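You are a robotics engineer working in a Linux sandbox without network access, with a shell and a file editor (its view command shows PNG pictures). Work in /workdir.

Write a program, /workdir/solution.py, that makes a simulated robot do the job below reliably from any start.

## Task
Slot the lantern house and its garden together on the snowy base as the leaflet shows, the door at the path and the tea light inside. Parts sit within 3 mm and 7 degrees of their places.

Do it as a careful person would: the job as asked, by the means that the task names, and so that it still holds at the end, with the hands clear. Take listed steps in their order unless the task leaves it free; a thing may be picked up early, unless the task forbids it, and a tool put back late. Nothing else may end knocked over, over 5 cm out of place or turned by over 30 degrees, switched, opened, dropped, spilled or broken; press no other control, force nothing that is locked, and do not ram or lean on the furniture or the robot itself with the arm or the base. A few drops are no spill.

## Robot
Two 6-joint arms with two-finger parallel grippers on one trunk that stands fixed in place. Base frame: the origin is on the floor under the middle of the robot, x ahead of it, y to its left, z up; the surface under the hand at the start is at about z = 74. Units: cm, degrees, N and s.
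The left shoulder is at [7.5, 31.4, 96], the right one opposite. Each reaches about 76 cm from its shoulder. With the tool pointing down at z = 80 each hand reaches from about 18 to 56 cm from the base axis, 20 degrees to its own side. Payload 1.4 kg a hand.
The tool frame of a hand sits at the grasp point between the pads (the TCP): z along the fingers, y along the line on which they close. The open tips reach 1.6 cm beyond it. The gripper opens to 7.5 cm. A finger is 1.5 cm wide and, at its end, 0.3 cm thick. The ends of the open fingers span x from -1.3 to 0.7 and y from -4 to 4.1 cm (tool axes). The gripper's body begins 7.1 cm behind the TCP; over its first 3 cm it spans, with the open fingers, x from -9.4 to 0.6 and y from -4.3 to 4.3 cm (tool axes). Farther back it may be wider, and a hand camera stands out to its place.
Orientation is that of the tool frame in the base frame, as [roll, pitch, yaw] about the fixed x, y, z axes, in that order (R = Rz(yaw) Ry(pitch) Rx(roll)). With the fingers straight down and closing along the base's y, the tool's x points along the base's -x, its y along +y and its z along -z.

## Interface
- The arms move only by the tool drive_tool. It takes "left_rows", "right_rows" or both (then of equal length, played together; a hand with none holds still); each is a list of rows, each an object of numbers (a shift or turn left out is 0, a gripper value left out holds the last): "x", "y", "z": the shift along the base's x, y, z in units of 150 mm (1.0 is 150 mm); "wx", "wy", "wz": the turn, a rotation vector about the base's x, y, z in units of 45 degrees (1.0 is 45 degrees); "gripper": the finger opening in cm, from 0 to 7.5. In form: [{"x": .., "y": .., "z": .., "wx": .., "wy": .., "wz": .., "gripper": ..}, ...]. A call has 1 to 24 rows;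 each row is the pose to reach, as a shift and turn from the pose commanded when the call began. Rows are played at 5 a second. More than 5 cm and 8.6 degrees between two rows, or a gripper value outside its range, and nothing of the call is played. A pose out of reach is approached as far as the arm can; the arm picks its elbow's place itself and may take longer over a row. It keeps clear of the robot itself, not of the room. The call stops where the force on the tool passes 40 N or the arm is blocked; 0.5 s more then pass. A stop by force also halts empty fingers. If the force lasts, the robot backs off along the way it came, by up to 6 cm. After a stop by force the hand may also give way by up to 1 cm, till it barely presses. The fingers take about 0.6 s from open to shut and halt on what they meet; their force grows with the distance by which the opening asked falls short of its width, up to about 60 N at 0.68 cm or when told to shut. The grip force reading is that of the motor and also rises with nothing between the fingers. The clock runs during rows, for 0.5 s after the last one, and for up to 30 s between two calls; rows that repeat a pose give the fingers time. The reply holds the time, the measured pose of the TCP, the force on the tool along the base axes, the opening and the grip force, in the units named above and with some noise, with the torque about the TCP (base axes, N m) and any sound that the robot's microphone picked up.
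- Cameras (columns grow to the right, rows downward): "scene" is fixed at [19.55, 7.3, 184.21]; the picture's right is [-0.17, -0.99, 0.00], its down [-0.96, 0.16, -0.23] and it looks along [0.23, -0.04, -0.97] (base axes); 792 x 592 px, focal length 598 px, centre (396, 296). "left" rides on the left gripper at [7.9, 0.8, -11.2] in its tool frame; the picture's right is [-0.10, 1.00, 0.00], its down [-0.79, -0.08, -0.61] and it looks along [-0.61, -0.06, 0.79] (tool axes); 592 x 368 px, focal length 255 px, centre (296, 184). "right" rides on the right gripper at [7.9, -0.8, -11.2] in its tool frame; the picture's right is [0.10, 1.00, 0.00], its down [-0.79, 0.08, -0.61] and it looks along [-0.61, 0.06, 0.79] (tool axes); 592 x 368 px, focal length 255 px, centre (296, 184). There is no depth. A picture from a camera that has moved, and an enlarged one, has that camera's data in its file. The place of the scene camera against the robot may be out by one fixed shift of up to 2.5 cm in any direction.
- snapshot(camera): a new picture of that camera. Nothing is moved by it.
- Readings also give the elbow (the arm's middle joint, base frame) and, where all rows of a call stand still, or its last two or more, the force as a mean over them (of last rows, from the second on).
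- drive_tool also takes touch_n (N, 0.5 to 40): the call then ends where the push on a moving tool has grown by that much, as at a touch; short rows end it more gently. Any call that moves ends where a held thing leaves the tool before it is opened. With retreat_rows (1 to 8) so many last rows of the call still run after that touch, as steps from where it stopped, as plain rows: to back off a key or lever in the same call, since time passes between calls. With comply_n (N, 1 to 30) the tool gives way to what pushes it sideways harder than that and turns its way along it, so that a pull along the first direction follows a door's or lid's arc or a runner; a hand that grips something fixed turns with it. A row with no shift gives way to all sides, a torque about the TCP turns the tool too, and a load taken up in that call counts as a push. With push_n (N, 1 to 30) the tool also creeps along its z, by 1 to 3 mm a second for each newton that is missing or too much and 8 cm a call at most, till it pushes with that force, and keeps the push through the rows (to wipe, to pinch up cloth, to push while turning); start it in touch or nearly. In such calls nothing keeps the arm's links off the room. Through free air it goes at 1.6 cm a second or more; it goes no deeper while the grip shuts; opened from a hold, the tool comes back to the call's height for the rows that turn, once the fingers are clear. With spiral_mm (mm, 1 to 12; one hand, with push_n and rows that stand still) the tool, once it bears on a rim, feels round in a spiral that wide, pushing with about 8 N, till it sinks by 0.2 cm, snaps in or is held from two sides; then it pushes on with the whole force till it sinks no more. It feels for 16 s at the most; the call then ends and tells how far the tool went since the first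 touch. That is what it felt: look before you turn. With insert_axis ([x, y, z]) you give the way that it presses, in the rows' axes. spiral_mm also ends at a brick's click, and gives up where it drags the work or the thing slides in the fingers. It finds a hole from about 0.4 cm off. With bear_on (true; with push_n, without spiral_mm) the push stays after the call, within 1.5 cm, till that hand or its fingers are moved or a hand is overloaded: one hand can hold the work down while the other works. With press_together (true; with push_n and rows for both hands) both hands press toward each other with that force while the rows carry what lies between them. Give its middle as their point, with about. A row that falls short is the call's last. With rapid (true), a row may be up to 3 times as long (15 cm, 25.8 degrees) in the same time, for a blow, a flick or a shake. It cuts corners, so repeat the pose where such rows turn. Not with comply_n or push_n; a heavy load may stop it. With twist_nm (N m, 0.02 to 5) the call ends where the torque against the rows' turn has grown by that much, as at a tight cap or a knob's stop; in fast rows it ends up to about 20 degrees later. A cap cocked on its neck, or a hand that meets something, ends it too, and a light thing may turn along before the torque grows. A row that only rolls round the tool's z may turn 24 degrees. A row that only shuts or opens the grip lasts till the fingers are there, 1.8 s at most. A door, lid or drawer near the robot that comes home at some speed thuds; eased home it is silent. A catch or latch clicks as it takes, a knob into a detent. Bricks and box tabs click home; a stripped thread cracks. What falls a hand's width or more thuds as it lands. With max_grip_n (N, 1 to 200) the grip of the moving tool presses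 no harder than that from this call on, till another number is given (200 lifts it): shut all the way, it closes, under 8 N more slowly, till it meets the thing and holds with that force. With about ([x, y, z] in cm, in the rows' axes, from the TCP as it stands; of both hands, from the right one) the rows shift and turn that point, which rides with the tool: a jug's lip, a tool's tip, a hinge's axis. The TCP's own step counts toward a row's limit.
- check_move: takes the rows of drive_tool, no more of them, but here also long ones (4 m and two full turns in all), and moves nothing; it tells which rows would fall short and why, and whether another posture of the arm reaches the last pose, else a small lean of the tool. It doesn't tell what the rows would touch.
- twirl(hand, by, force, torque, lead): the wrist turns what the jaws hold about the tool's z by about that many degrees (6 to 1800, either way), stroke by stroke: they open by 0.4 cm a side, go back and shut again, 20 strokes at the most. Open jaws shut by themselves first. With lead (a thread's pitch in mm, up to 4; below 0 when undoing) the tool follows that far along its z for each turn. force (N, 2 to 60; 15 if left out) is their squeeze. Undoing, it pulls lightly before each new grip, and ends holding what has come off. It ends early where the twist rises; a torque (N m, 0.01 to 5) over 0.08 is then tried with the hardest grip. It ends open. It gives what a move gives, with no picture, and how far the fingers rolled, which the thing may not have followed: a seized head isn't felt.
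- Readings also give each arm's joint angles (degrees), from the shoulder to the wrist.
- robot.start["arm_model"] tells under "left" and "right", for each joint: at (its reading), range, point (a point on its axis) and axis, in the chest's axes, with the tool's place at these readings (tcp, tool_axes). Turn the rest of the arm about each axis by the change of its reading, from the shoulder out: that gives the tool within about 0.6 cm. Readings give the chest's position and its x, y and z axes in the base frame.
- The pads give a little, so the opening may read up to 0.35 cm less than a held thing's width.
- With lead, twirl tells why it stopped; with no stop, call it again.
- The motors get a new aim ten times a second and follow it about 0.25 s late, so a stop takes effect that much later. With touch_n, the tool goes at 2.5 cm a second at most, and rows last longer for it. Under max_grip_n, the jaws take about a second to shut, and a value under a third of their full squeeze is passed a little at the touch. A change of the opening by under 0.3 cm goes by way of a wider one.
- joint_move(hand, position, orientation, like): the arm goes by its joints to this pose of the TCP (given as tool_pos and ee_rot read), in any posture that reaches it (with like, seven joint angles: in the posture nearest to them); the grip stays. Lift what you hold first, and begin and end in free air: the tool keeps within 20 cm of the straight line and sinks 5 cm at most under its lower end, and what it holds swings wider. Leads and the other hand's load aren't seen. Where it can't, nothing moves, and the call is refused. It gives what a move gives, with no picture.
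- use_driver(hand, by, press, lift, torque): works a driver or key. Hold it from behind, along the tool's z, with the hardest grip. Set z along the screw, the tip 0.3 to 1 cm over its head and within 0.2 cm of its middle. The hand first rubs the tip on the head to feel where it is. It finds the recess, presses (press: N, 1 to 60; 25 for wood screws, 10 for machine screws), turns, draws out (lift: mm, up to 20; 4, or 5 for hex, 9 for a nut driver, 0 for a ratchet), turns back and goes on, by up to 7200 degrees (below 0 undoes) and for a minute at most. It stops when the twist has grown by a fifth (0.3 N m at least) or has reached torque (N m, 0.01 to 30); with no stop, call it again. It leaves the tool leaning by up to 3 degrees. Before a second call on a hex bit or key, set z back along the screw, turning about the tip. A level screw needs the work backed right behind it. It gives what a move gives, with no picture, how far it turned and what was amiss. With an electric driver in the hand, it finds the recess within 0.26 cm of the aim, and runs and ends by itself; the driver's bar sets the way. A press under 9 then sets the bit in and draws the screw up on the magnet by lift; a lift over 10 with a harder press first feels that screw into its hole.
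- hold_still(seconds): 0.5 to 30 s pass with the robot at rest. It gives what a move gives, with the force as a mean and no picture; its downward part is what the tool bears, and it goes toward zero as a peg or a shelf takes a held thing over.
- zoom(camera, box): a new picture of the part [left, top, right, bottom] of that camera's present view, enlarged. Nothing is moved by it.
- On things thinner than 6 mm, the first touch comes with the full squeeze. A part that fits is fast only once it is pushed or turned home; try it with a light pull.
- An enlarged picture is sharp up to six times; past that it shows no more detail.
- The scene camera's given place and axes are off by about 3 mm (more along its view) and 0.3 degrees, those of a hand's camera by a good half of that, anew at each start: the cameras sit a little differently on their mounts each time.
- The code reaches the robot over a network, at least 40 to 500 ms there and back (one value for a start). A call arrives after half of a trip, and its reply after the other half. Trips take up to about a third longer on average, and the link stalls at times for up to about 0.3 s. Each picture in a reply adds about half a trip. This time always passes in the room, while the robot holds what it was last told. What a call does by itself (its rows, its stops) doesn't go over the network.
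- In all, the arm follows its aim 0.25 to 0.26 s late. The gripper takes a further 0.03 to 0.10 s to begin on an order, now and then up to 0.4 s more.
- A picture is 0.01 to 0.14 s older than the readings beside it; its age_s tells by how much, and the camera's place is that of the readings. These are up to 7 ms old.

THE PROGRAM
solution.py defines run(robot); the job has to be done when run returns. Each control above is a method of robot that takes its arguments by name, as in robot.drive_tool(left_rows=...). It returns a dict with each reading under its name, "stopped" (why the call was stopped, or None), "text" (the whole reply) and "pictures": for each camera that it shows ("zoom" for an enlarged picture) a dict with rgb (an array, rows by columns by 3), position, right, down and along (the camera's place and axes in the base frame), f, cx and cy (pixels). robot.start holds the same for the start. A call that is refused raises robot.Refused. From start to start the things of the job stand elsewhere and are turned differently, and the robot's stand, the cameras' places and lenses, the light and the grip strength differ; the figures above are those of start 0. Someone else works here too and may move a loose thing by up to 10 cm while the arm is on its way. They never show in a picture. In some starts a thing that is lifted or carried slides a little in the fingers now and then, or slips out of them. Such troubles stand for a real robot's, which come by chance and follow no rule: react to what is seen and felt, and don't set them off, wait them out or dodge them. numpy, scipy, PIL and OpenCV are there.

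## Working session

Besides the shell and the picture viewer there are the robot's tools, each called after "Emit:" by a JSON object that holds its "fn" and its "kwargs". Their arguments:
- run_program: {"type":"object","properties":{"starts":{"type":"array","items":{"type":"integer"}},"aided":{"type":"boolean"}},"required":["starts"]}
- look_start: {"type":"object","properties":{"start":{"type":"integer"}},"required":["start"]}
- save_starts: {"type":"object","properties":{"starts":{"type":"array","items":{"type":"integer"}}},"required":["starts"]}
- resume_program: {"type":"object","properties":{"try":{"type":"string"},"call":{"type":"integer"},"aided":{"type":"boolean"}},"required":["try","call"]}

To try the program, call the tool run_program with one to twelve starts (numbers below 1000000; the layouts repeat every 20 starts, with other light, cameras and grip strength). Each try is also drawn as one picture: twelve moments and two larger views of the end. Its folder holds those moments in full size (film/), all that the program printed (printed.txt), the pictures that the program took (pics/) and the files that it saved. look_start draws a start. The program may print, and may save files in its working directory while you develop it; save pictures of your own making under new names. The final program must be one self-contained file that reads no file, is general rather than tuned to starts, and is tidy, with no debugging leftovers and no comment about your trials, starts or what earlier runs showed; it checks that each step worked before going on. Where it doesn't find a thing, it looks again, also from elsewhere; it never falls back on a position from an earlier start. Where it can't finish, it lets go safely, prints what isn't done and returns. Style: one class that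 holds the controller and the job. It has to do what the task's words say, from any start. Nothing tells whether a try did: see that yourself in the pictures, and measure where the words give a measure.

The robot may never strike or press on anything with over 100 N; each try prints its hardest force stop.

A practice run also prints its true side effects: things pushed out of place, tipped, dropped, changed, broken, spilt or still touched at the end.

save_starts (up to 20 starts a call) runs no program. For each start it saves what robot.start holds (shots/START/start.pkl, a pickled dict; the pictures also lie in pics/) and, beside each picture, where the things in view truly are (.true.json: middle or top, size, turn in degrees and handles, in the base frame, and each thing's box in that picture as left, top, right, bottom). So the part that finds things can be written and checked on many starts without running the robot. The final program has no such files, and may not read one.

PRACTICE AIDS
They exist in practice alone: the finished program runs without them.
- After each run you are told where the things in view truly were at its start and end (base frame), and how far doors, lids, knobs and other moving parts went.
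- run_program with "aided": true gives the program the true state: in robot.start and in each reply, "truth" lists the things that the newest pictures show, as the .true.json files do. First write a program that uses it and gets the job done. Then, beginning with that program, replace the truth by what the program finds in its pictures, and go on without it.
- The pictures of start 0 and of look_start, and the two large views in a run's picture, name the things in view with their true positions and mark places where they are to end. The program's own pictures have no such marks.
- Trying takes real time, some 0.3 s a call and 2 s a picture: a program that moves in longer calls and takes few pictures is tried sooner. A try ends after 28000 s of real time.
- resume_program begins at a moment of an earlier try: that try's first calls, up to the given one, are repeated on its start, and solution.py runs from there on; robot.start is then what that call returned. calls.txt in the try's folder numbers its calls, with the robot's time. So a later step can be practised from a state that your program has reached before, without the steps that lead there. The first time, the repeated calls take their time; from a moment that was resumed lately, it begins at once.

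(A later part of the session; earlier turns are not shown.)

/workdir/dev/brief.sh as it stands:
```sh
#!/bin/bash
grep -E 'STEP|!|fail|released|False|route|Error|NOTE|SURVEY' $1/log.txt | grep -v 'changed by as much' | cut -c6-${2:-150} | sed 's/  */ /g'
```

View /tmp/m3.png

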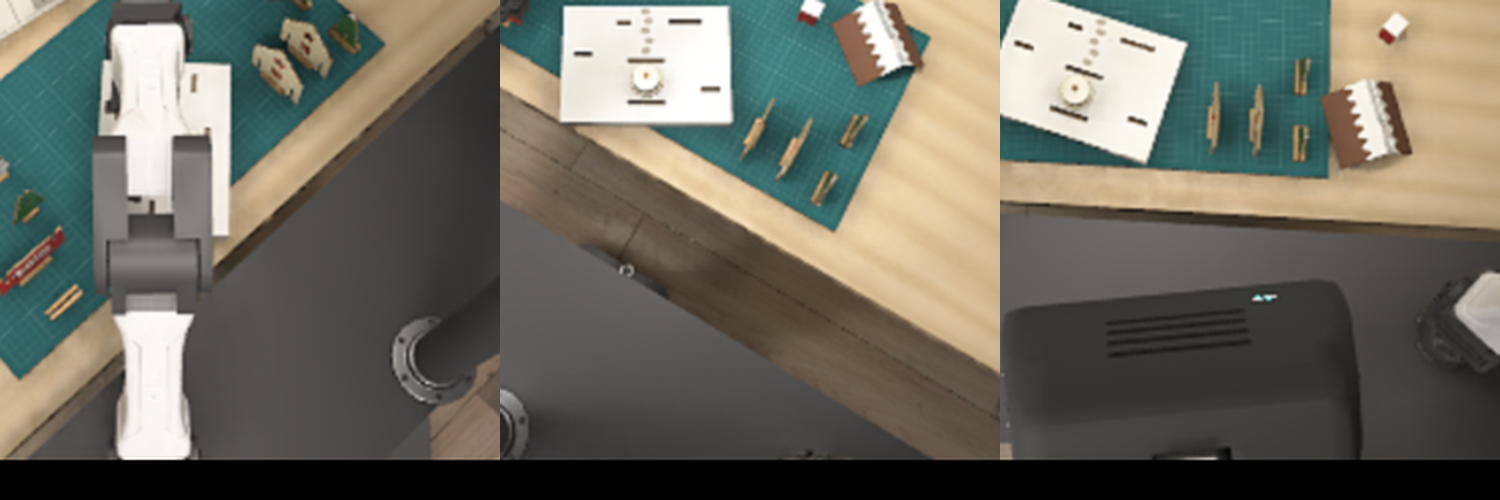

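Emit:
{"fn": "run_program", "kwargs": {"starts": [212,213,214,215,216,217,218,219,220,226,229,231], "aided": true}}

```text
start 212: the program ran to its end; ended at 1244 s after 852 calls; force stops 0; side effects: none; picture: runs/043_start212/film.png
truly, at the start (base frame, cm): snowy base middle [35.5, 0.3, 76.2], turned 172.0 degrees; battery tea light middle [52.9, 18.6, 76.6], turned 173.0 degrees; door wall middle [28.8, 27.0, 78.2], turned -95.0 degrees; window wall middle [34.3, 26.6, 78.2], turned -95.0 degrees; gable wall middle [28.6, -11.1, 79.5], turned -5.0 degrees; gable wall middle [28.1, -16.3, 79.5], turned -5.0 degrees; folded roof middle [45.8, -18.6, 78.3], turned -95.0 degrees; chimney middle [24.6, -29.3, 75.3], turned 174.0 degrees; tabbed tree half middle [40.2, 30.6, 78.8], turned -95.0 degrees; pointed tree half middle [25.7, -21.6, 79.0], turned -5.0 degrees; tabbed tree half middle [39.4, 22.1, 78.8], turned -95.0 degrees; pointed tree half middle [34.1, -22.3, 79.0], turned -5.0 degrees; picket fence middle [46.1, 29.6, 76.8], turned -95.0 degrees; snowman middle [45.4, 21.1, 78.1], turned -95.0 degrees; teal project board middle [38.9, 4.6, 74.9], turned -95.0 degrees; lantern house leaflet middle [71.7, -2.4, 87.3], turned -94.0 degrees
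truly, at the end (base frame, cm): snowy base middle [35.5, 0.3, 76.2], turned 172.0 degrees; battery tea light middle [35.1, -2.2, 78.8], turned 159.0 degrees; door wall middle [35.5, 0.6, 79.4], turned -9.0 degrees; window wall middle [34.7, -5.0, 79.4], turned -9.0 degrees; gable wall middle [38.7, -2.7, 81.7], turned 82.0 degrees; gable wall middle [31.5, -1.6, 81.7], turned 82.0 degrees; folded roof middle [35.1, -2.2, 85.2], turned 171.0 degrees; chimney middle [33.2, -1.9, 87.7], turned -9.0 degrees; tabbed tree half middle [27.4, 2.6, 80.0], turned 172.0 degrees; pointed tree half middle [27.5, 2.6, 81.2], turned 82.0 degrees; tabbed tree half middle [43.1, -4.4, 80.0], turned -8.0 degrees; pointed tree half middle [43.1, -4.4, 81.2], turned 82.0 degrees; picket fence middle [41.4, 5.3, 78.1], turned 172.0 degrees; snowman middle [33.3, 6.2, 79.3], turned 172.0 degrees
the fingers missed the chimney; looking round
The lantern house and its garden are built.

start 213: the program ran to its end; ended at 1089 s after 856 calls; force stops 0; side effects: none; picture: runs/043_start213/film.png
truly, at the start (base frame, cm): snowy base middle [52.7, 0.4, 76.2], turned 135.0 degrees; battery tea light middle [63.6, 26.8, 76.6], turned -144.0 degrees; door wall middle [37.5, 23.5, 78.2], turned -90.0 degrees; window wall middle [43.0, 23.5, 78.2], turned -90.0 degrees; gable wall middle [40.5, -14.5, 79.5], turned 0.0 degrees; gable wall middle [40.5, -19.7, 79.5], turned 0.0 degrees; folded roof middle [43.7, -32.3, 78.0], turned -92.0 degrees; chimney middle [36.3, -7.7, 76.9], turned -38.0 degrees; tabbed tree half middle [48.5, 28.0, 78.8], turned -90.0 degrees; pointed tree half middle [38.5, -25.2, 79.0], turned 0.0 degrees; tabbed tree half middle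 [48.5, 19.5, 78.8], turned -90.0 degrees; pointed tree half middle [47.0, -25.2, 79.0], turned 0.0 degrees; picket fence middle [54.5, 27.5, 76.8], turned -90.0 degrees; snowman middle [54.5, 19.0, 78.1], turned -90.0 degrees; teal project board middle [49.5, 2.0, 74.9], turned -90.0 degrees
truly, at the end (base frame, cm): snowy base middle [41.3, 3.8, 76.2], turned 135.0 degrees; battery tea light middle [39.6, 2.1, 78.8], turned -114.0 degrees; door wall middle [41.5, 4.0, 79.4], turned -46.0 degrees; window wall middle [37.5, 0.1, 79.4], turned -45.0 degrees; gable wall middle [42.1, -0.5, 81.7], turned 45.0 degrees; gable wall middle [37.0, 4.6, 81.7], turned 45.0 degrees; folded roof middle [39.6, 2.1, 85.1], turned 135.0 degrees; chimney middle [38.2, 3.5, 87.7], turned -45.0 degrees; tabbed tree half middle [36.3, 10.6, 80.0], turned -45.0 degrees; pointed tree half middle [36.3, 10.6, 81.2], turned 45.0 degrees; tabbed tree half middle [44.6, -4.5, 80.0], turned -45.0 degrees; pointed tree half middle [44.6, -4.5, 81.2], turned 45.0 degrees; picket fence middle [49.1, 4.2, 78.1], turned -45.0 degrees; snowman middle [43.1, 9.9, 79.3], turned 135.0 degrees
the roof slipped out of the fingers; looking round
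The lantern house and its garden are built.

start 214: the program ran to its end; ended at 1075 s after 871 calls; force stops 0; side effects: none; picture: runs/043_start214/film.png
truly, at the start (base frame, cm): snowy base middle [50.7, 1.9, 76.2], turned 115.0 degrees; battery tea light middle [61.0, 26.7, 76.2], turned -100.0 degrees; door wall middle [32.5, 23.5, 78.2], turned -90.0 degrees; window wall middle [38.0, 23.5, 78.2], turned -90.0 degrees; gable wall middle [35.5, -14.5, 79.5], turned 0.0 degrees; gable wall middle [35.5, -19.7, 79.5], turned 0.0 degrees; folded roof middle [60.3, -26.5, 77.9], turned -15.0 degrees; chimney middle [38.6, -32.5, 75.3], turned -162.0 degrees; tabbed tree half middle [43.5, 28.0, 78.8], turned -90.0 degrees; pointed tree half middle [33.5, -25.2, 79.0], turned 0.0 degrees; tabbed tree half middle [43.5, 19.5, 78.8], turned -90.0 degrees; pointed tree half middle [42.0, -25.2, 79.0], turned 0.0 degrees; picket fence middle [49.5, 27.5, 76.8], turned -90.0 degrees; snowman middle [49.5, 19.0, 78.1], turned -90.0 degrees; teal project board middle [44.5, 2.0, 74.9], turned -90.0 degrees
truly, at the end (base frame, cm): snowy base middle [36.2, 2.3, 76.2], turned 136.0 degrees; battery tea light middle [34.5, 0.5, 78.8], turned -139.0 degrees; door wall middle [36.4, 2.5, 79.4], turned -44.0 degrees; window wall middle [32.5, -1.5, 79.4], turned -44.0 degrees; gable wall middle [37.1, -2.1, 81.7], turned 46.0 degrees; gable wall middle [31.9, 3.0, 81.7], turned 46.0 degrees; folded roof middle [34.5, 0.5, 85.1], turned 136.0 degrees; chimney middle [33.0, 1.9, 87.7], turned -44.0 degrees; tabbed tree half middle [31.1, 8.9, 80.0], turned -45.0 degrees; pointed tree half middle [31.1, 8.9, 81.2], turned 45.0 degrees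; tabbed tree half middle [39.7, -6.0, 80.0], turned -45.0 degrees; pointed tree half middle [39.7, -6.0, 81.2], turned 46.0 degrees; picket fence middle [44.0, 2.8, 78.1], turned -44.0 degrees
The lantern house and its garden are built.

start 215: the program ran to its end; ended at 1132 s after 864 calls; force stops 0; side effects: none; picture: runs/043_start215/film.png
truly, at the start (base frame, cm): snowy base middle [38.5, 7.0, 76.2], turned -90.0 degrees; battery tea light middle [51.9, 14.7, 76.6], turned 177.0 degrees; door wall middle [27.5, 28.5, 78.2], turned -90.0 degrees; window wall middle [33.0, 28.5, 78.2], turned -90.0 degrees; gable wall middle [30.5, -9.5, 79.5], turned 0.0 degrees; gable wall middle [30.5, -14.7, 79.5], turned 0.0 degrees; folded roof middle [42.5, -12.6, 78.3], turned -95.0 degrees; chimney middle [50.5, 8.7, 76.9], turned -32.0 degrees; tabbed tree half middle [38.5, 33.0, 78.8], turned -90.0 degrees; pointed tree half middle [28.5, -20.2, 79.0], turned 0.0 degrees; tabbed tree half middle [38.5, 24.5, 78.8], turned -90.0 degrees; pointed tree half middle [37.0, -20.2, 79.0], turned 0.0 degrees; picket fence middle [44.5, 32.5, 76.8], turned -90.0 degrees; snowman middle [44.5, 24.0, 78.1], turned -90.0 degrees; teal project board middle [39.5, 7.0, 74.9], turned -90.0 degrees; lantern house leaflet middle [69.8, 3.6, 87.3], turned -84.0 degrees
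truly, at the end (base frame, cm): snowy base middle [33.8, 5.3, 76.2], turned -75.0 degrees; battery tea light middle [36.2, 5.9, 78.8], turned -155.0 degrees; door wall middle [33.6, 5.2, 79.4], turned -75.0 degrees; window wall middle [39.0, 6.6, 79.4], turned -75.0 degrees; gable wall middle [35.3, 9.4, 81.7], turned 15.0 degrees; gable wall middle [37.2, 2.4, 81.7], turned 15.0 degrees; folded roof middle [36.3, 5.9, 85.1], turned -75.0 degrees; chimney middle [36.8, 3.9, 87.7], turned -75.0 degrees; tabbed tree half middle [34.9, -3.1, 80.0], turned 105.0 degrees; pointed tree half middle [34.9, -3.1, 81.2], turned 15.0 degrees; tabbed tree half middle [35.1, 14.2, 80.0], turned -75.0 degrees; pointed tree half middle [35.1, 14.3, 81.2], turned 14.0 degrees; picket fence middle [26.9, 8.8, 78.1], turned 105.0 degrees; snowman middle [29.2, 1.0, 79.3], turned -75.0 degrees
the tea light is not where it was; looking round
The lantern house and its garden are built.

start 216: the program ran to its end; ended at 1098 s after 845 calls; force stops 0; side effects: none; picture: runs/043_start216/film.png
truly, at the start (base frame, cm): snowy base middle [39.5, 6.3, 76.2], turned -175.0 degrees; battery tea light middle [57.1, 26.8, 76.6], turned -151.0 degrees; door wall middle [32.5, 28.5, 78.2], turned -90.0 degrees; window wall middle [38.0, 28.5, 78.2], turned -90.0 degrees; gable wall middle [35.5, -9.5, 79.5], turned 0.0 degrees; gable wall middle [35.5, -14.7, 79.5], turned 0.0 degrees; folded roof middle [56.3, -24.3, 77.9], turned -159.0 degrees; chimney middle [58.4, 5.0, 76.9], turned -79.0 degrees; tabbed tree half middle [43.5, 33.0, 78.8], turned -90.0 degrees; pointed tree half middle [33.5, -20.2, 79.0], turned 0.0 degrees; tabbed tree half middle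 [43.5, 24.5, 78.8], turned -90.0 degrees; pointed tree half middle [42.0, -20.2, 79.0], turned 0.0 degrees; picket fence middle [49.5, 32.5, 76.8], turned -90.0 degrees; snowman middle [49.5, 24.0, 78.1], turned -90.0 degrees; teal project board middle [44.5, 7.0, 74.9], turned -90.0 degrees
truly, at the end (base frame, cm): snowy base middle [39.5, 6.3, 76.2], turned -175.0 degrees; battery tea light middle [39.7, 3.7, 78.8], turned 176.0 degrees; door wall middle [39.5, 6.6, 79.4], turned 5.0 degrees; window wall middle [39.9, 1.0, 79.4], turned 5.0 degrees; gable wall middle [43.3, 4.1, 81.7], turned -85.0 degrees; gable wall middle [36.1, 3.5, 81.7], turned 95.0 degrees; folded roof middle [39.7, 3.8, 85.1], turned -175.0 degrees; chimney middle [37.7, 3.6, 87.7], turned 5.0 degrees; tabbed tree half middle [31.1, 6.9, 80.0], turned -175.0 degrees; pointed tree half middle [31.1, 6.9, 81.2], turned 94.0 degrees; tabbed tree half middle [48.0, 3.5, 80.0], turned 5.0 degrees; pointed tree half middle [48.0, 3.6, 81.2], turned 95.0 degrees; picket fence middle [44.2, 12.5, 78.1], turned -176.0 degrees; snowman middle [36.0, 11.6, 79.3], turned -175.0 degrees
the tea light is not where it was; looking round
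the tea light slipped out of the fingers; looking round
the second gable slipped out of the fingers; looking round
The lantern house and its garden are built.

start 217: the program ran to its end; ended at 1289 s after 995 calls; force stops 0; side effects: none; picture: runs/043_start217/film.png
truly, at the start (base frame, cm): snowy base middle [52.1, 9.0, 76.2], turned 93.0 degrees; battery tea light middle [64.0, 22.3, 76.6], turned 35.0 degrees; door wall middle [40.3, 33.4, 78.2], turned -88.0 degrees; window wall middle [45.8, 33.6, 78.2], turned -88.0 degrees; gable wall middle [44.9, -4.4, 79.5], turned 2.0 degrees; gable wall middle [45.1, -9.6, 79.5], turned 2.0 degrees; folded roof middle [63.0, -17.6, 77.9], turned -147.0 degrees; chimney middle [70.7, 7.1, 76.0], turned 136.0 degrees; tabbed tree half middle [51.2, 38.4, 78.8], turned -88.0 degrees; pointed tree half middle [43.3, -15.2, 79.0], turned 2.0 degrees; tabbed tree half middle [51.5, 29.9, 78.8], turned -88.0 degrees; pointed tree half middle [51.8, -14.9, 79.0], turned 2.0 degrees; picket fence middle [57.2, 38.1, 76.8], turned -88.0 degrees; snowman middle [57.5, 29.6, 78.1], turned -88.0 degrees
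truly, at the end (base frame, cm): snowy base middle [45.0, 10.3, 76.2], turned 76.0 degrees; battery tea light middle [42.7, 10.9, 78.8], turned -30.0 degrees; door wall middle [45.4, 10.2, 79.4], turned 76.0 degrees; window wall middle [39.9, 11.6, 79.4], turned 76.0 degrees; gable wall middle [41.8, 7.4, 81.7], turned -14.0 degrees; gable wall middle [43.5, 14.4, 81.7], turned -14.0 degrees; folded roof middle [42.6, 10.8, 85.1], turned 76.0 degrees; chimney middle [43.1, 12.8, 87.7], turned 76.0 degrees; tabbed tree half middle [48.2, 18.0, 80.0], turned 76.0 degrees; pointed tree half middle [48.3, 18.0, 81.2], turned -14.0 degrees; tabbed tree half middle [39.7, 3.0, 80.0], turned 76.0 degrees; pointed tree half middle [39.7, 3.0, 81.2], turned -14.0 degrees; picket fence middle [49.4, 3.8, 78.1], turned 76.0 degrees; snowman middle [51.2, 11.8, 79.3], turned 76.0 degrees
the second gable slipped out of the fingers; looking round
the left arm was stopped on its way; looking round
The lantern house and its garden are built.

start 218: the program ran to its end; ended at 1060 s after 979 calls; force stops 0; side effects: none; picture: runs/043_start218/film.png
truly, at the start (base frame, cm): snowy base middle [48.5, 2.0, 76.2], turned -90.0 degrees; battery tea light middle [60.9, 26.4, 76.6], turned 73.0 degrees; door wall middle [37.5, 23.5, 78.2], turned -90.0 degrees; window wall middle [43.0, 23.5, 78.2], turned -90.0 degrees; gable wall middle [40.5, -14.5, 79.5], turned 0.0 degrees; gable wall middle [40.5, -19.7, 79.5], turned 0.0 degrees; folded roof middle [50.2, -32.9, 77.9], turned 8.0 degrees; chimney middle [36.3, -4.8, 76.9], turned -152.0 degrees; tabbed tree half middle [48.5, 28.0, 78.8], turned -90.0 degrees; pointed tree half middle [38.5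, -25.2, 79.0], turned 0.0 degrees; tabbed tree half middle [48.5, 19.5, 78.8], turned -90.0 degrees; pointed tree half middle [47.0, -25.2, 79.0], turned 0.0 degrees; picket fence middle [54.5, 27.5, 76.8], turned -90.0 degrees; snowman middle [54.5, 19.0, 78.1], turned -90.0 degrees; teal project board middle [49.5, 2.0, 74.9], turned -90.0 degrees
truly, at the end (base frame, cm): snowy base middle [41.4, 3.9, 76.2], turned 105.0 degrees; door wall middle [41.8, 3.9, 79.4], turned -75.0 degrees; window wall middle [36.4, 2.5, 79.4], turned -75.0 degrees; gable wall middle [40.0, -0.3, 81.7], turned 15.0 degrees; gable wall middle [38.2, 6.7, 81.7], turned 15.0 degrees; folded roof middle [39.1, 3.2, 85.1], turned 105.0 degrees; chimney middle [38.6, 5.1, 87.7], turned -75.0 degrees; tabbed tree half middle [40.5, 12.3, 80.0], turned -75.0 degrees; pointed tree half middle [40.5, 12.3, 81.2], turned 15.0 degrees; tabbed tree half middle [40.2, -5.0, 80.0], turned -75.0 degrees; pointed tree half middle [40.2, -5.1, 81.2], turned 15.0 degrees; picket fence middle [48.4, 0.3, 78.1], turned -75.0 degrees; snowman middle [46.1, 8.2, 79.3], turned 105.0 degrees
The lantern house and its garden are built.

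start 219: the program ran to its end; ended at 898 s after 816 calls; force stops 0; side effects: none; picture: runs/043_start219/film.png
truly, at the start (base frame, cm): snowy base middle [37.7, 4.6, 76.2], turned -16.0 degrees; battery tea light middle [43.6, 26.4, 76.6], turned 68.0 degrees; door wall middle [22.5, 28.5, 78.2], turned -90.0 degrees; window wall middle [28.0, 28.5, 78.2], turned -90.0 degrees; gable wall middle [25.5, -9.5, 79.5], turned 0.0 degrees; gable wall middle [25.5, -14.7, 79.5], turned 0.0 degrees; folded roof middle [45.0, -20.9, 78.3], turned 32.0 degrees; chimney middle [35.1, 19.3, 76.9], turned -82.0 degrees; tabbed tree half middle [33.5, 33.0, 78.8], turned -90.0 degrees; pointed tree half middle [23.5, -20.2, 79.0], turned 0.0 degrees; tabbed tree half middle [33.5, 24.5, 78.8], turned -90.0 degrees; pointed tree half middle [32.0, -20.2, 79.0], turned 0.0 degrees; picket fence middle [39.5, 32.5, 76.8], turned -90.0 degrees; snowman middle [39.5, 24.0, 78.1], turned -90.0 degrees; teal project board middle [34.5, 7.0, 74.9], turned -90.0 degrees; lantern house leaflet middle [68.1, 3.7, 87.3], turned -78.0 degrees
truly, at the end (base frame, cm): snowy base middle [34.5, 1.1, 76.2], turned 0.0 degrees; battery tea light middle [34.5, 3.6, 78.8], turned 33.0 degrees; door wall middle [34.5, 0.8, 79.4], turned 0.0 degrees; window wall middle [34.5, 6.4, 79.4], turned 0.0 degrees; gable wall middle [30.9, 3.6, 81.7], turned 90.0 degrees; gable wall middle [38.1, 3.5, 81.7], turned 90.0 degrees; folded roof middle [34.5, 3.5, 85.2], turned 0.0 degrees; chimney middle [36.5, 3.5, 87.7], turned 0.0 degrees; tabbed tree half middle [42.8, -0.1, 80.0], turned -180.0 degrees; pointed tree half middle [42.8, -0.1, 81.2], turned 90.0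 degrees; tabbed tree half middle [26.1, 4.5, 80.0], turned 0.0 degrees; pointed tree half middle [26.1, 4.5, 81.2], turned 90.0 degrees; picket fence middle [29.3, -4.7, 78.1], turned -179.0 degrees; snowman middle [37.5, -4.5, 79.3], turned 0.0 degrees
The lantern house and its garden are built.

start 220: the program ran to its end; ended at 1442 s after 1012 calls; force stops 0; side effects: none; picture: runs/043_start220/film.png
truly, at the start (base frame, cm): snowy base middle [55.8, 13.0, 76.2], turned -102.0 degrees; battery tea light middle [65.5, 37.3, 76.3], turned -38.0 degrees; door wall middle [37.5, 33.5, 78.2], turned -90.0 degrees; window wall middle [43.0, 33.5, 78.2], turned -90.0 degrees; gable wall middle [40.5, -4.5, 79.5], turned 0.0 degrees; gable wall middle [40.5, -9.7, 79.5], turned 0.0 degrees; folded roof middle [37.7, -22.6, 77.9], turned 98.0 degrees; chimney middle [67.6, -13.4, 75.3], turned -64.0 degrees; tabbed tree half middle [48.5, 38.0, 78.8], turned -90.0 degrees; pointed tree half middle [38.5, -15.2, 79.0], turned 0.0 degrees; tabbed tree half middle [48.5, 29.5, 78.8], turned -90.0 degrees; pointed tree half middle [47.0, -15.2, 79.0], turned 0.0 degrees; picket fence middle [54.5, 37.5, 76.8], turned -90.0 degrees; snowman middle [54.5, 29.0, 78.1], turned -90.0 degrees
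truly, at the end (base frame, cm): snowy base middle [41.3, 10.1, 76.2], turned 136.0 degrees; battery tea light middle [39.7, 8.3, 78.8], turned 100.0 degrees; door wall middle [41.6, 10.3, 79.4], turned 136.0 degrees; window wall middle [37.6, 6.3, 79.4], turned 136.0 degrees; gable wall middle [42.2, 5.8, 81.7], turned 45.0 degrees; gable wall middle [37.1, 10.9, 81.7], turned 45.0 degrees; folded roof middle [39.6, 8.4, 85.1], turned 136.0 degrees; chimney middle [38.2, 9.8, 87.7], turned -44.0 degrees; tabbed tree half middle [36.3, 16.8, 80.0], turned 136.0 degrees; pointed tree half middle [36.3, 16.8, 81.2], turned 47.0 degrees; tabbed tree half middle [44.8, 1.8, 80.0], turned -44.0 degrees; pointed tree half middle [44.8, 1.8, 81.2], turned 46.0 degrees; picket fence middle [49.1, 10.6, 78.1], turned 136.0 degrees; snowman middle [43.1, 16.2, 79.3], turned 136.0 degrees
no hand can bring the chimney to its place; looking round
no hand can bring the chimney to its place; looking round
no hand can bring the chimney to its place; looking round
The lantern house and its garden are built.

start 226: the program ran to its end; ended at 1060 s after 798 calls; force stops 0; side effects: none; picture: runs/043_start226/film.png
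truly, at the start (base frame, cm): snowy base middle [40.1, 10.8, 76.2], turned 5.0 degrees; battery tea light middle [55.4, 37.9, 76.6], turned 137.0 degrees; door wall middle [29.8, 29.7, 78.2], turned -89.0 degrees; window wall middle [35.3, 29.8, 78.2], turned -89.0 degrees; gable wall middle [33.3, -8.3, 79.5], turned 1.0 degrees; gable wall middle [33.4, -13.5, 79.5], turned 1.0 degrees; folded roof middle [46.8, -4.1, 78.3], turned -179.0 degrees; chimney middle [60.4, 13.0, 76.0], turned -113.0 degrees; tabbed tree half middle [40.7, 34.4, 78.8], turned -89.0 degrees; pointed tree half middle [31.5, -19.0, 79.0], turned 1.0 degrees; tabbed tree half middle [40.8, 25.9, 78.8], turned -89.0 degrees; pointed tree half middle [40.0, -18.9, 79.0], turned 1.0 degrees; picket fence middle [46.7, 34.0, 76.8], turned -89.0 degrees; snowman middle [46.8, 25.5, 78.1], turned -89.0 degrees; teal project board middle [42.1, 8.4, 74.9], turned -89.0 degrees
truly, at the end (base frame, cm): snowy base middle [36.0, 4.6, 76.2], turned -14.0 degrees; battery tea light middle [36.7, 7.0, 78.8], turned 74.0 degrees; door wall middle [36.0, 4.3, 79.4], turned 166.0 degrees; window wall middle [37.4, 9.7, 79.4], turned -14.0 degrees; gable wall middle [33.2, 7.9, 81.7], turned 75.0 degrees; gable wall middle [40.2, 6.1, 81.7], turned 75.0 degrees; folded roof middle [36.7, 7.0, 85.2], turned -14.0 degrees; chimney middle [38.7, 6.5, 87.7], turned 166.0 degrees; tabbed tree half middle [43.8, 1.4, 80.0], turned 165.0 degrees; pointed tree half middle [43.8, 1.4, 81.2], turned 76.0 degrees; tabbed tree half middle [28.9, 10.1, 80.0], turned -14.0 degrees; pointed tree half middle [28.9, 10.1, 81.2], turned 76.0 degrees; picket fence middle [29.6, 0.3, 78.1], turned 166.0 degrees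; snowman middle [37.5, -1.6, 79.3], turned -15.0 degrees
The lantern house and its garden are built.

start 229: the program ran to its end; ended at 1378 s after 1015 calls; force stops 0; side effects: none; picture: runs/043_start229/film.png
truly, at the start (base frame, cm): snowy base middle [62.0, 10.7, 76.2], turned 91.0 degrees; battery tea light middle [64.4, 37.6, 76.6], turned 113.0 degrees; door wall middle [40.1, 29.4, 78.2], turned -86.0 degrees; window wall middle [45.6, 29.7, 78.2], turned -86.0 degrees; gable wall middle [45.4, -8.4, 79.5], turned 4.0 degrees; gable wall middle [45.8, -13.6, 79.5], turned 4.0 degrees; folded roof middle [63.8, -10.9, 78.3], turned 104.0 degrees; chimney middle [44.8, 20.5, 76.9], turned -23.0 degrees; tabbed tree half middle [50.8, 34.6, 78.8], turned -86.0 degrees; pointed tree half middle [44.1, -19.2, 79.0], turned 4.0 degrees; tabbed tree half middle [51.3, 26.1, 78.8], turned -86.0 degrees; pointed tree half middle [52.6, -18.6, 79.0], turned 4.0 degrees; picket fence middle [56.8, 34.4, 76.8], turned -86.0 degrees; snowman middle [57.3, 26.0, 78.1], turned -86.0 degrees
truly, at the end (base frame, cm): snowy base middle [47.2, 10.4, 76.2], turned -56.0 degrees; battery tea light middle [49.4, 11.8, 78.8], turned 119.0 degrees; door wall middle [47.1, 10.3, 79.4], turned -56.0 degrees; window wall middle [51.7, 13.4, 79.4], turned -56.0 degrees; gable wall middle [47.4, 14.8, 81.7], turned 33.0 degrees; gable wall middle [51.4, 8.8, 81.7], turned 34.0 degrees; folded roof middle [49.4, 11.8, 85.1], turned -56.0 degrees; chimney middle [50.6, 10.1, 87.7], turned -56.0 degrees; tabbed tree half middle [50.9, 2.9, 80.0], turned 124.0 degrees; pointed tree half middle [50.9, 2.9, 81.2], turned 34.0 degrees; tabbed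 tree half middle [45.6, 19.4, 80.0], turned -56.0 degrees; pointed tree half middle [45.6, 19.3, 81.2], turned 34.0 degrees; picket fence middle [39.6, 11.6, 78.1], turned -56.0 degrees; snowman middle [44.2, 4.9, 79.3], turned -56.0 degrees
the roof is not where it was; looking round
The lantern house and its garden are built.

start 231: the program ran to its end; ended at 1099 s after 776 calls; force stops 0; side effects: none; picture: runs/043_start231/film.png
truly, at the start (base frame, cm): snowy base middle [33.5, 9.4, 76.1], turned -170.0 degrees; battery tea light middle [53.9, 33.6, 76.6], turned -7.0 degrees; door wall middle [28.3, 34.0, 78.2], turned -88.0 degrees; window wall middle [33.8, 34.2, 78.2], turned -88.0 degrees; gable wall middle [32.6, -3.8, 79.5], turned 2.0 degrees; gable wall middle [32.8, -9.0, 79.5], turned 2.0 degrees; folded roof middle [44.5, -22.1, 77.9], turned 117.0 degrees; chimney middle [54.2, -13.6, 76.9], turned 156.0 degrees; tabbed tree half middle [39.1, 38.9, 78.8], turned -88.0 degrees; pointed tree half middle [31.0, -14.6, 79.0], turned 2.0 degrees; tabbed tree half middle [39.4, 30.4, 78.8], turned -88.0 degrees; pointed tree half middle [39.5, -14.3, 79.0], turned 2.0 degrees; picket fence middle [45.1, 38.6, 76.8], turned -88.0 degrees; snowman middle [45.4, 30.2, 78.1], turned -88.0 degrees; teal project board middle [41.0, 13.0, 74.9], turned -88.0 degrees
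truly, at the end (base frame, cm): snowy base middle [33.5, 9.4, 76.1], turned -170.0 degrees; door wall middle [33.3, 9.7, 79.3], turned -170.0 degrees; window wall middle [34.3, 4.2, 79.3], turned -170.0 degrees; gable wall middle [37.3, 7.6, 81.6], turned -80.0 degrees; gable wall middle [30.3, 6.3, 81.6], turned -80.0 degrees; folded roof middle [33.8, 7.0, 85.0], turned -170.0 degrees; chimney middle [31.8, 6.6, 87.6], turned -170.0 degrees; tabbed tree half middle [25.1, 9.2, 79.8], turned -170.0 degrees; pointed tree half middle [25.0, 9.2, 81.0], turned 100.0 degrees; tabbed tree half middle [42.2, 7.4, 80.0], turned -170.0 degrees; pointed tree half middle [42.2, 7.4, 81.2], turned 100.0 degrees; picket fence middle [37.6, 16.0, 78.0], turned -170.0 degrees; snowman middle [29.5, 14.4, 79.1], turned -170.0 degrees
The lantern house and its garden are built.
```

```bash
cd /workdir && ls && wc -l src/*.py && diff -r src src_v11 | head -100; grep FINAL runs/043_start214/log.txt | cut -c1-1500
```

```text
dev
log.txt
mont.py
pics
runs
shots
show_truth.py
solution.py
src
src_old
src_v1
src_v10
src_v11
src_v2
src_v3
src_v4
src_v5
src_v6
src_v7
src_v8
src_v9
start0
   172 src/a_geometry.py
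   281 src/b_models.py
   523 src/c_vision.py
   227 src/d_job.py
   555 src/e_control.py
   535 src/f_handling.py
    11 src/g_run.py
  2304 total
diff -r src/c_vision.py src_v11/c_vision.py
26,29d25
< def in_hand(item):
<     return item.parent is not None and item.parent.name.endswith('hand')
< 
< 
118,119c114
<     Between faces of one colour the light decides which is the brighter, so the change may go either way.
<     A held plate is in the hand's shade, where faint edges within it tell nothing."""
---
>     Between faces of one colour the light decides which is the brighter, so the change may go either way."""
158,160c153
<     shaded = np.array([item.flat and in_hand(item) for item in things])[rows[:, 0].astype(int)]
<     faint = (owner == rows[:, 0]).all(0) & (colour_gap(dim, dim[0]) < 0.11).all(0)
<     keep = (distinct | either & outline) & (owner == rows[:, 0]).any(0) & ~masked & ~(shaded & faint)
---
>     keep = (distinct | either & outline) & (owner == rows[:, 0]).any(0) & ~masked
1325 c871 FINAL tea light [-0.03 -0.02 -0.03] yaw 85 tilt 0
1325 c871 FINAL door wall [-0.    0.02 -0.  ] yaw -180 tilt 0
1325 c871 FINAL window wall [ 0.02  0.   -0.  ] yaw -180 tilt 0
1325 c871 FINAL first gable [-0.1   0.04 -0.  ] yaw -180 tilt 0
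1325 c871 FINAL second gable [-0.02 -0.02 -0.  ] yaw -180 tilt 0
1325 c871 FINAL roof [-0.03 -0.02  0.01] yaw 0 tilt 0
1325 c871 FINAL chimney [0.02 0.01 0.01] yaw -180 tilt 0
1325 c871 FINAL first tabbed half [ 0.02  0.04 -0.  ] yaw 179 tilt 0
1325 c871 FINAL second tabbed half [-0.05 -0.   -0.  ] yaw 179 tilt 0
1325 c871 FINAL first pointed half [ 0.02  0.04 -0.  ] yaw -180 tilt 0
1325 c871 FINAL second pointed half [-0.05 -0.   -0.  ] yaw 179 tilt 0
1325 c871 FINAL snowman [-0.06 -0.04 -0.  ] yaw -1 tilt 0
1325 c871 FINAL fence [-0.06  0.02  0.05] yaw -180 tilt 0
```

```bash
cd /workdir && bash dev/brief.sh runs/043_start220 | cut -c1-220 | head -80; echo ------; bash dev/brief.sh runs/043_start217 | cut -c1-220 | head -80
```

```text
c10 SURVEY 4
c15 released roof [ 38.3 -12.79 -7.03 -1.43 7.8 -160.24] 0.84/430 not seated
c26 released chimney [ 2.34 -28.92 -6.66 92.41 13.56 14.02] 0.83/113 not seated
c34 released tea light [ 7.41 24.15 -1.73 3.14 27.28 6.64] 0.85/116 not seated
c37 STEP base left [ 6.22 0.92 2.2 -0. -0. -101.6 ] [ -8. -2. 2.2 0. 0. 135. ]
c65 STEP tea light board left 9.6 [ 0.3 -0.17 1.09 -15.69 -58.57 -27.18] w 3.6 [ 2.99 8.21 0.76 -19.71 23.9 98. ]
c121 STEP tea light base left 2.0 [ -0.07 0. 0.78 15.69 -0. 179.32] w 3.6
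c177 released tea light [-0.05 -0.06 0. -0.58 -0.38 0.72] 0.69/83 SITS
c177 STEP door wall base left 0.6 [ 0. 0. 4.6 15.69 -0. 179.32] w 0.3
c217 released door wall [-0.01 -0. -0.03 0.03 -0. 0.01] 0.92/333 SITS
c217 STEP window wall base left 0.6 [ 0. 0. 4.6 15.69 -0. 179.32] w 0.3
c276 released window wall [-0.04 -0. -0.01 0.08 0.1 -0.04] 0.83/380 SITS
c276 STEP first gable base right 1.1 [ 0. 0. 7. 0. -20. 0.] w 0.3
c336 released first gable [ 0.04 -0. 0. -0.03 -0. 0.43] 0.88/208 SITS
c336 STEP second gable base right 1.1 [ 0. 0. 7. 0. -20. 0.] w 0.3
c401 released second gable [-0.01 0. -0.04 0.33 -0.22 -0.05] 0.68/217 SITS
c401 STEP roof base left 2.4 [ -0.3 0. 5.4 61.56 -0. 169.14] w 0.3
c468 released roof [ 0.07 -0.04 -0. 0.1 -0.11 0.42] 0.81/391 SITS
c468 route chimney 1000.0 107s
c468 NOTE no hand can bring the chimney to its place; looking round
c468 SURVEY 2
c473 released chimney [-36.8 -2.22 -10.75 86.73 -15.27 -16.66] 0.83/154 not seated
c478 route chimney 1000.0 85s
c478 NOTE no hand can bring the chimney to its place; looking round
c478 SURVEY 2
c483 released chimney [-36.8 -2.23 -10.77 86.82 -15.33 -16.64] 0.81/151 not seated
c487 route chimney 1000.0 87s
c487 NOTE no hand can bring the chimney to its place; looking round
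c487 SURVEY 2
c494 released chimney [-36.73 -2.21 -10.78 86.73 -15.41 -16.59] 0.84/145 not seated
c498 STEP chimney board right 18.8 [ 0. -0.5 3.35 -96.18 -96.18 -46.91] w 2.2 [ 3. -37. 0.3 88.5 0. 0. ]
c562 STEP chimney roof right 6.5 [ 0. 0. 3.35 -36.72 -36.72 -84.46] w 2.2
c620 released roof [ 0.07 -0.03 0. -0.13 0.04 0.08] 0.90/368 SITS
c620 released chimney [-0. -0.02 -0. 0.41 0.81 -0.98] 0.97/104 SITS
c620 STEP first tabbed half base left 0.9 [ 0. 0. 5.7 0. -10. 0. ] w 0.3
c690 released first tabbed half [-0.04 0. -0.07 0.28 0.02 0. ] 0.76/134 SITS
c690 STEP second tabbed half base left 1.1 [ 0. 0. 5.7 31.26 -0. 177.27] w 0.3
c758 released second tabbed half [-0.05 -0. -0.03 -0.2 0.06 -0.47] 0.67/167 SITS
c758 STEP first pointed half base right 3.3 [ 0. 0. 7.09 0. -20. 0. ] w 0.3
c811 released first pointed half [-0.02 0. -0.04 -0.14 -0.15 0.2 ] 0.95/79 SITS
c811 STEP second pointed half base right 4.8 [ 0. 0. 7.12 0. -30. 0. ] w 0.3
c866 released second pointed half [ 0.05 -0. 0.02 -0.38 0.23 0.76] 0.85/165 SITS
c866 STEP snowman base left 0.9 [ 0. 0. 4.3 0. -0. 180. ] w 0.3
c916 released snowman [-0.01 -0. -0.06 -0.14 -0.08 -0.04] 0.78/26 SITS
c916 STEP fence base left 0.9 [ 0. 0. 2.2 15.69 -0. 179.32] w 0.3
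c985 released fence [ 0.05 -0. 0.01 1.63 0.51 0.19] 0.79/224 SITS
c985 SURVEY 4
c1012 NOTE The lantern house and its garden are built.
------
c10 SURVEY 4
c15 released roof [-26.12 -10.47 -6.41 2.62 -9.66 109.15] 1.00/56 not seated
c34 released chimney [-21.83 -15.91 -5.92 3.55 3.97 -75.46] 0.93/96 not seated
c36 released tea light [15.02 12.68 -2.15 0.2 -0.32 -3.08] 0.96/105 not seated
c39 STEP base left [-1.21 -3.43 2.2 0. 0. 90.56] [-8. -2. 2.2 0. 0. 75. ]
c73 STEP tea light base left 3.0 [ 0.2 0. 0.92 0. -30. 0. ] w 3.6
c136 released tea light [ 0. 0.09 0. -0.92 -0.81 0.12] 0.78/86 SITS
c136 STEP door wall base left 0.6 [ 0. 0. 4.6 0. -0. 180. ] w 0.3
c192 released door wall [-0.02 -0. 0. 0.16 0. 0.11] 0.75/245 SITS
c192 STEP window wall base left 0.6 [ 0. 0. 4.6 0. -0. 180. ] w 0.3
c252 released window wall [-0.03 0. 0.05 0.06 0.15 0.33] 0.69/223 SITS
c252 STEP first gable base left 1.1 [ 0. 0. 7. 0. -20. 0.] w 0.3
c324 released first gable [ 0.02 0. -0.03 0.71 -0.03 0.02] 0.66/195 SITS
c324 STEP second gable base left 1.7 [ 0. 0. 7. 0. -30. 0.] w 0.3
c348 ! heard: thud
c348 NOTE the second gable slipped out of the fingers; looking round
c348 SURVEY 2
c349 ! stopped in row 2 (left hand): the held thing left the tool
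c349 NOTE the left arm was stopped on its way; looking round
c349 SURVEY 2
c360 released second gable [ 4.53 -20.9 -2.19 -0.01 -0.06 16.47] 0.88/286 not seated
c364 STEP second gable base left 1.1 [ 0. 0. 7. 0. -20. 0.] w 0.3
c437 released second gable [-0.02 -0. 0.01 0.11 0.04 -0.1 ] 0.64/123 SITS
c437 STEP roof board right 3.9 [ -0.3 0. 5.4 46.59 -0. 173.87] w 0.3 [ -6. -39. -0.9 0. 0. 90. ]
c505 STEP roof base right 1.7 [ -0.3 0. 5.4 0. -30. 0. ] w 0.3
c567 released roof [-0.04 0.03 -0. -0.15 0.06 -0.22] 0.86/405 SITS
c567 STEP chimney roof left 13.8 [ -0.5 0. 3.35 78.91 -0. 161.78] w 2.6
c617 released roof [ 0.07 0.02 -0. 0.03 -0.21 0. ] 0.95/435 SITS
c617 released chimney [ 0.01 0.02 0. 0.21 -1.37 0.82] 0.85/126 SITS
c617 STEP first tabbed half base left 0.8 [ 0. 0. 5.7 0. -0. 180. ] w 0.3
c680 released first tabbed half [-0.02 0. -0. -0.01 0.03 0.38] 0.69/159 SITS
c680 STEP second tabbed half base left 0.8 [ 0. 0. 5.7 0. -0. 0. ] w 0.3
c730 released second tabbed half [ 0. -0. 0. 0. 0. 0.] 0.00/0 SITS
c730 STEP first pointed half base right 3.5 [ 0. 0. 7.09 0. -20. 0. ] w 0.3
c795 released first pointed half [ 0.05 0. -0.08 0.15 0.04 -0.33] 0.99/105 SITS
c795 STEP second pointed half base left 6.8 [ 0. 0. 7.18 0. -47. 0. ] w 0.3
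c859 released second pointed half [ 0.04 0. -0.03 0.19 0.16 -0.18] 0.89/142 SITS
c859 STEP snowman base left 3.8 [ 0. 0. 4.3 0. -0. 180. ] w 0.3
c924 released snowman [ 0.06 0. 0.13 -2.36 0.64 -0.15] 0.81/98 SITS
c924 STEP fence base left 1.6 [ 0. 0. 2.2 0. 10. 0. ] w 0.3
c972 released fence [ 0.05 0. -0.02 0.38 0.1 0.01] 0.39/146 SITS
c972 SURVEY 4
c995 NOTE The lantern house and its garden are built.
```

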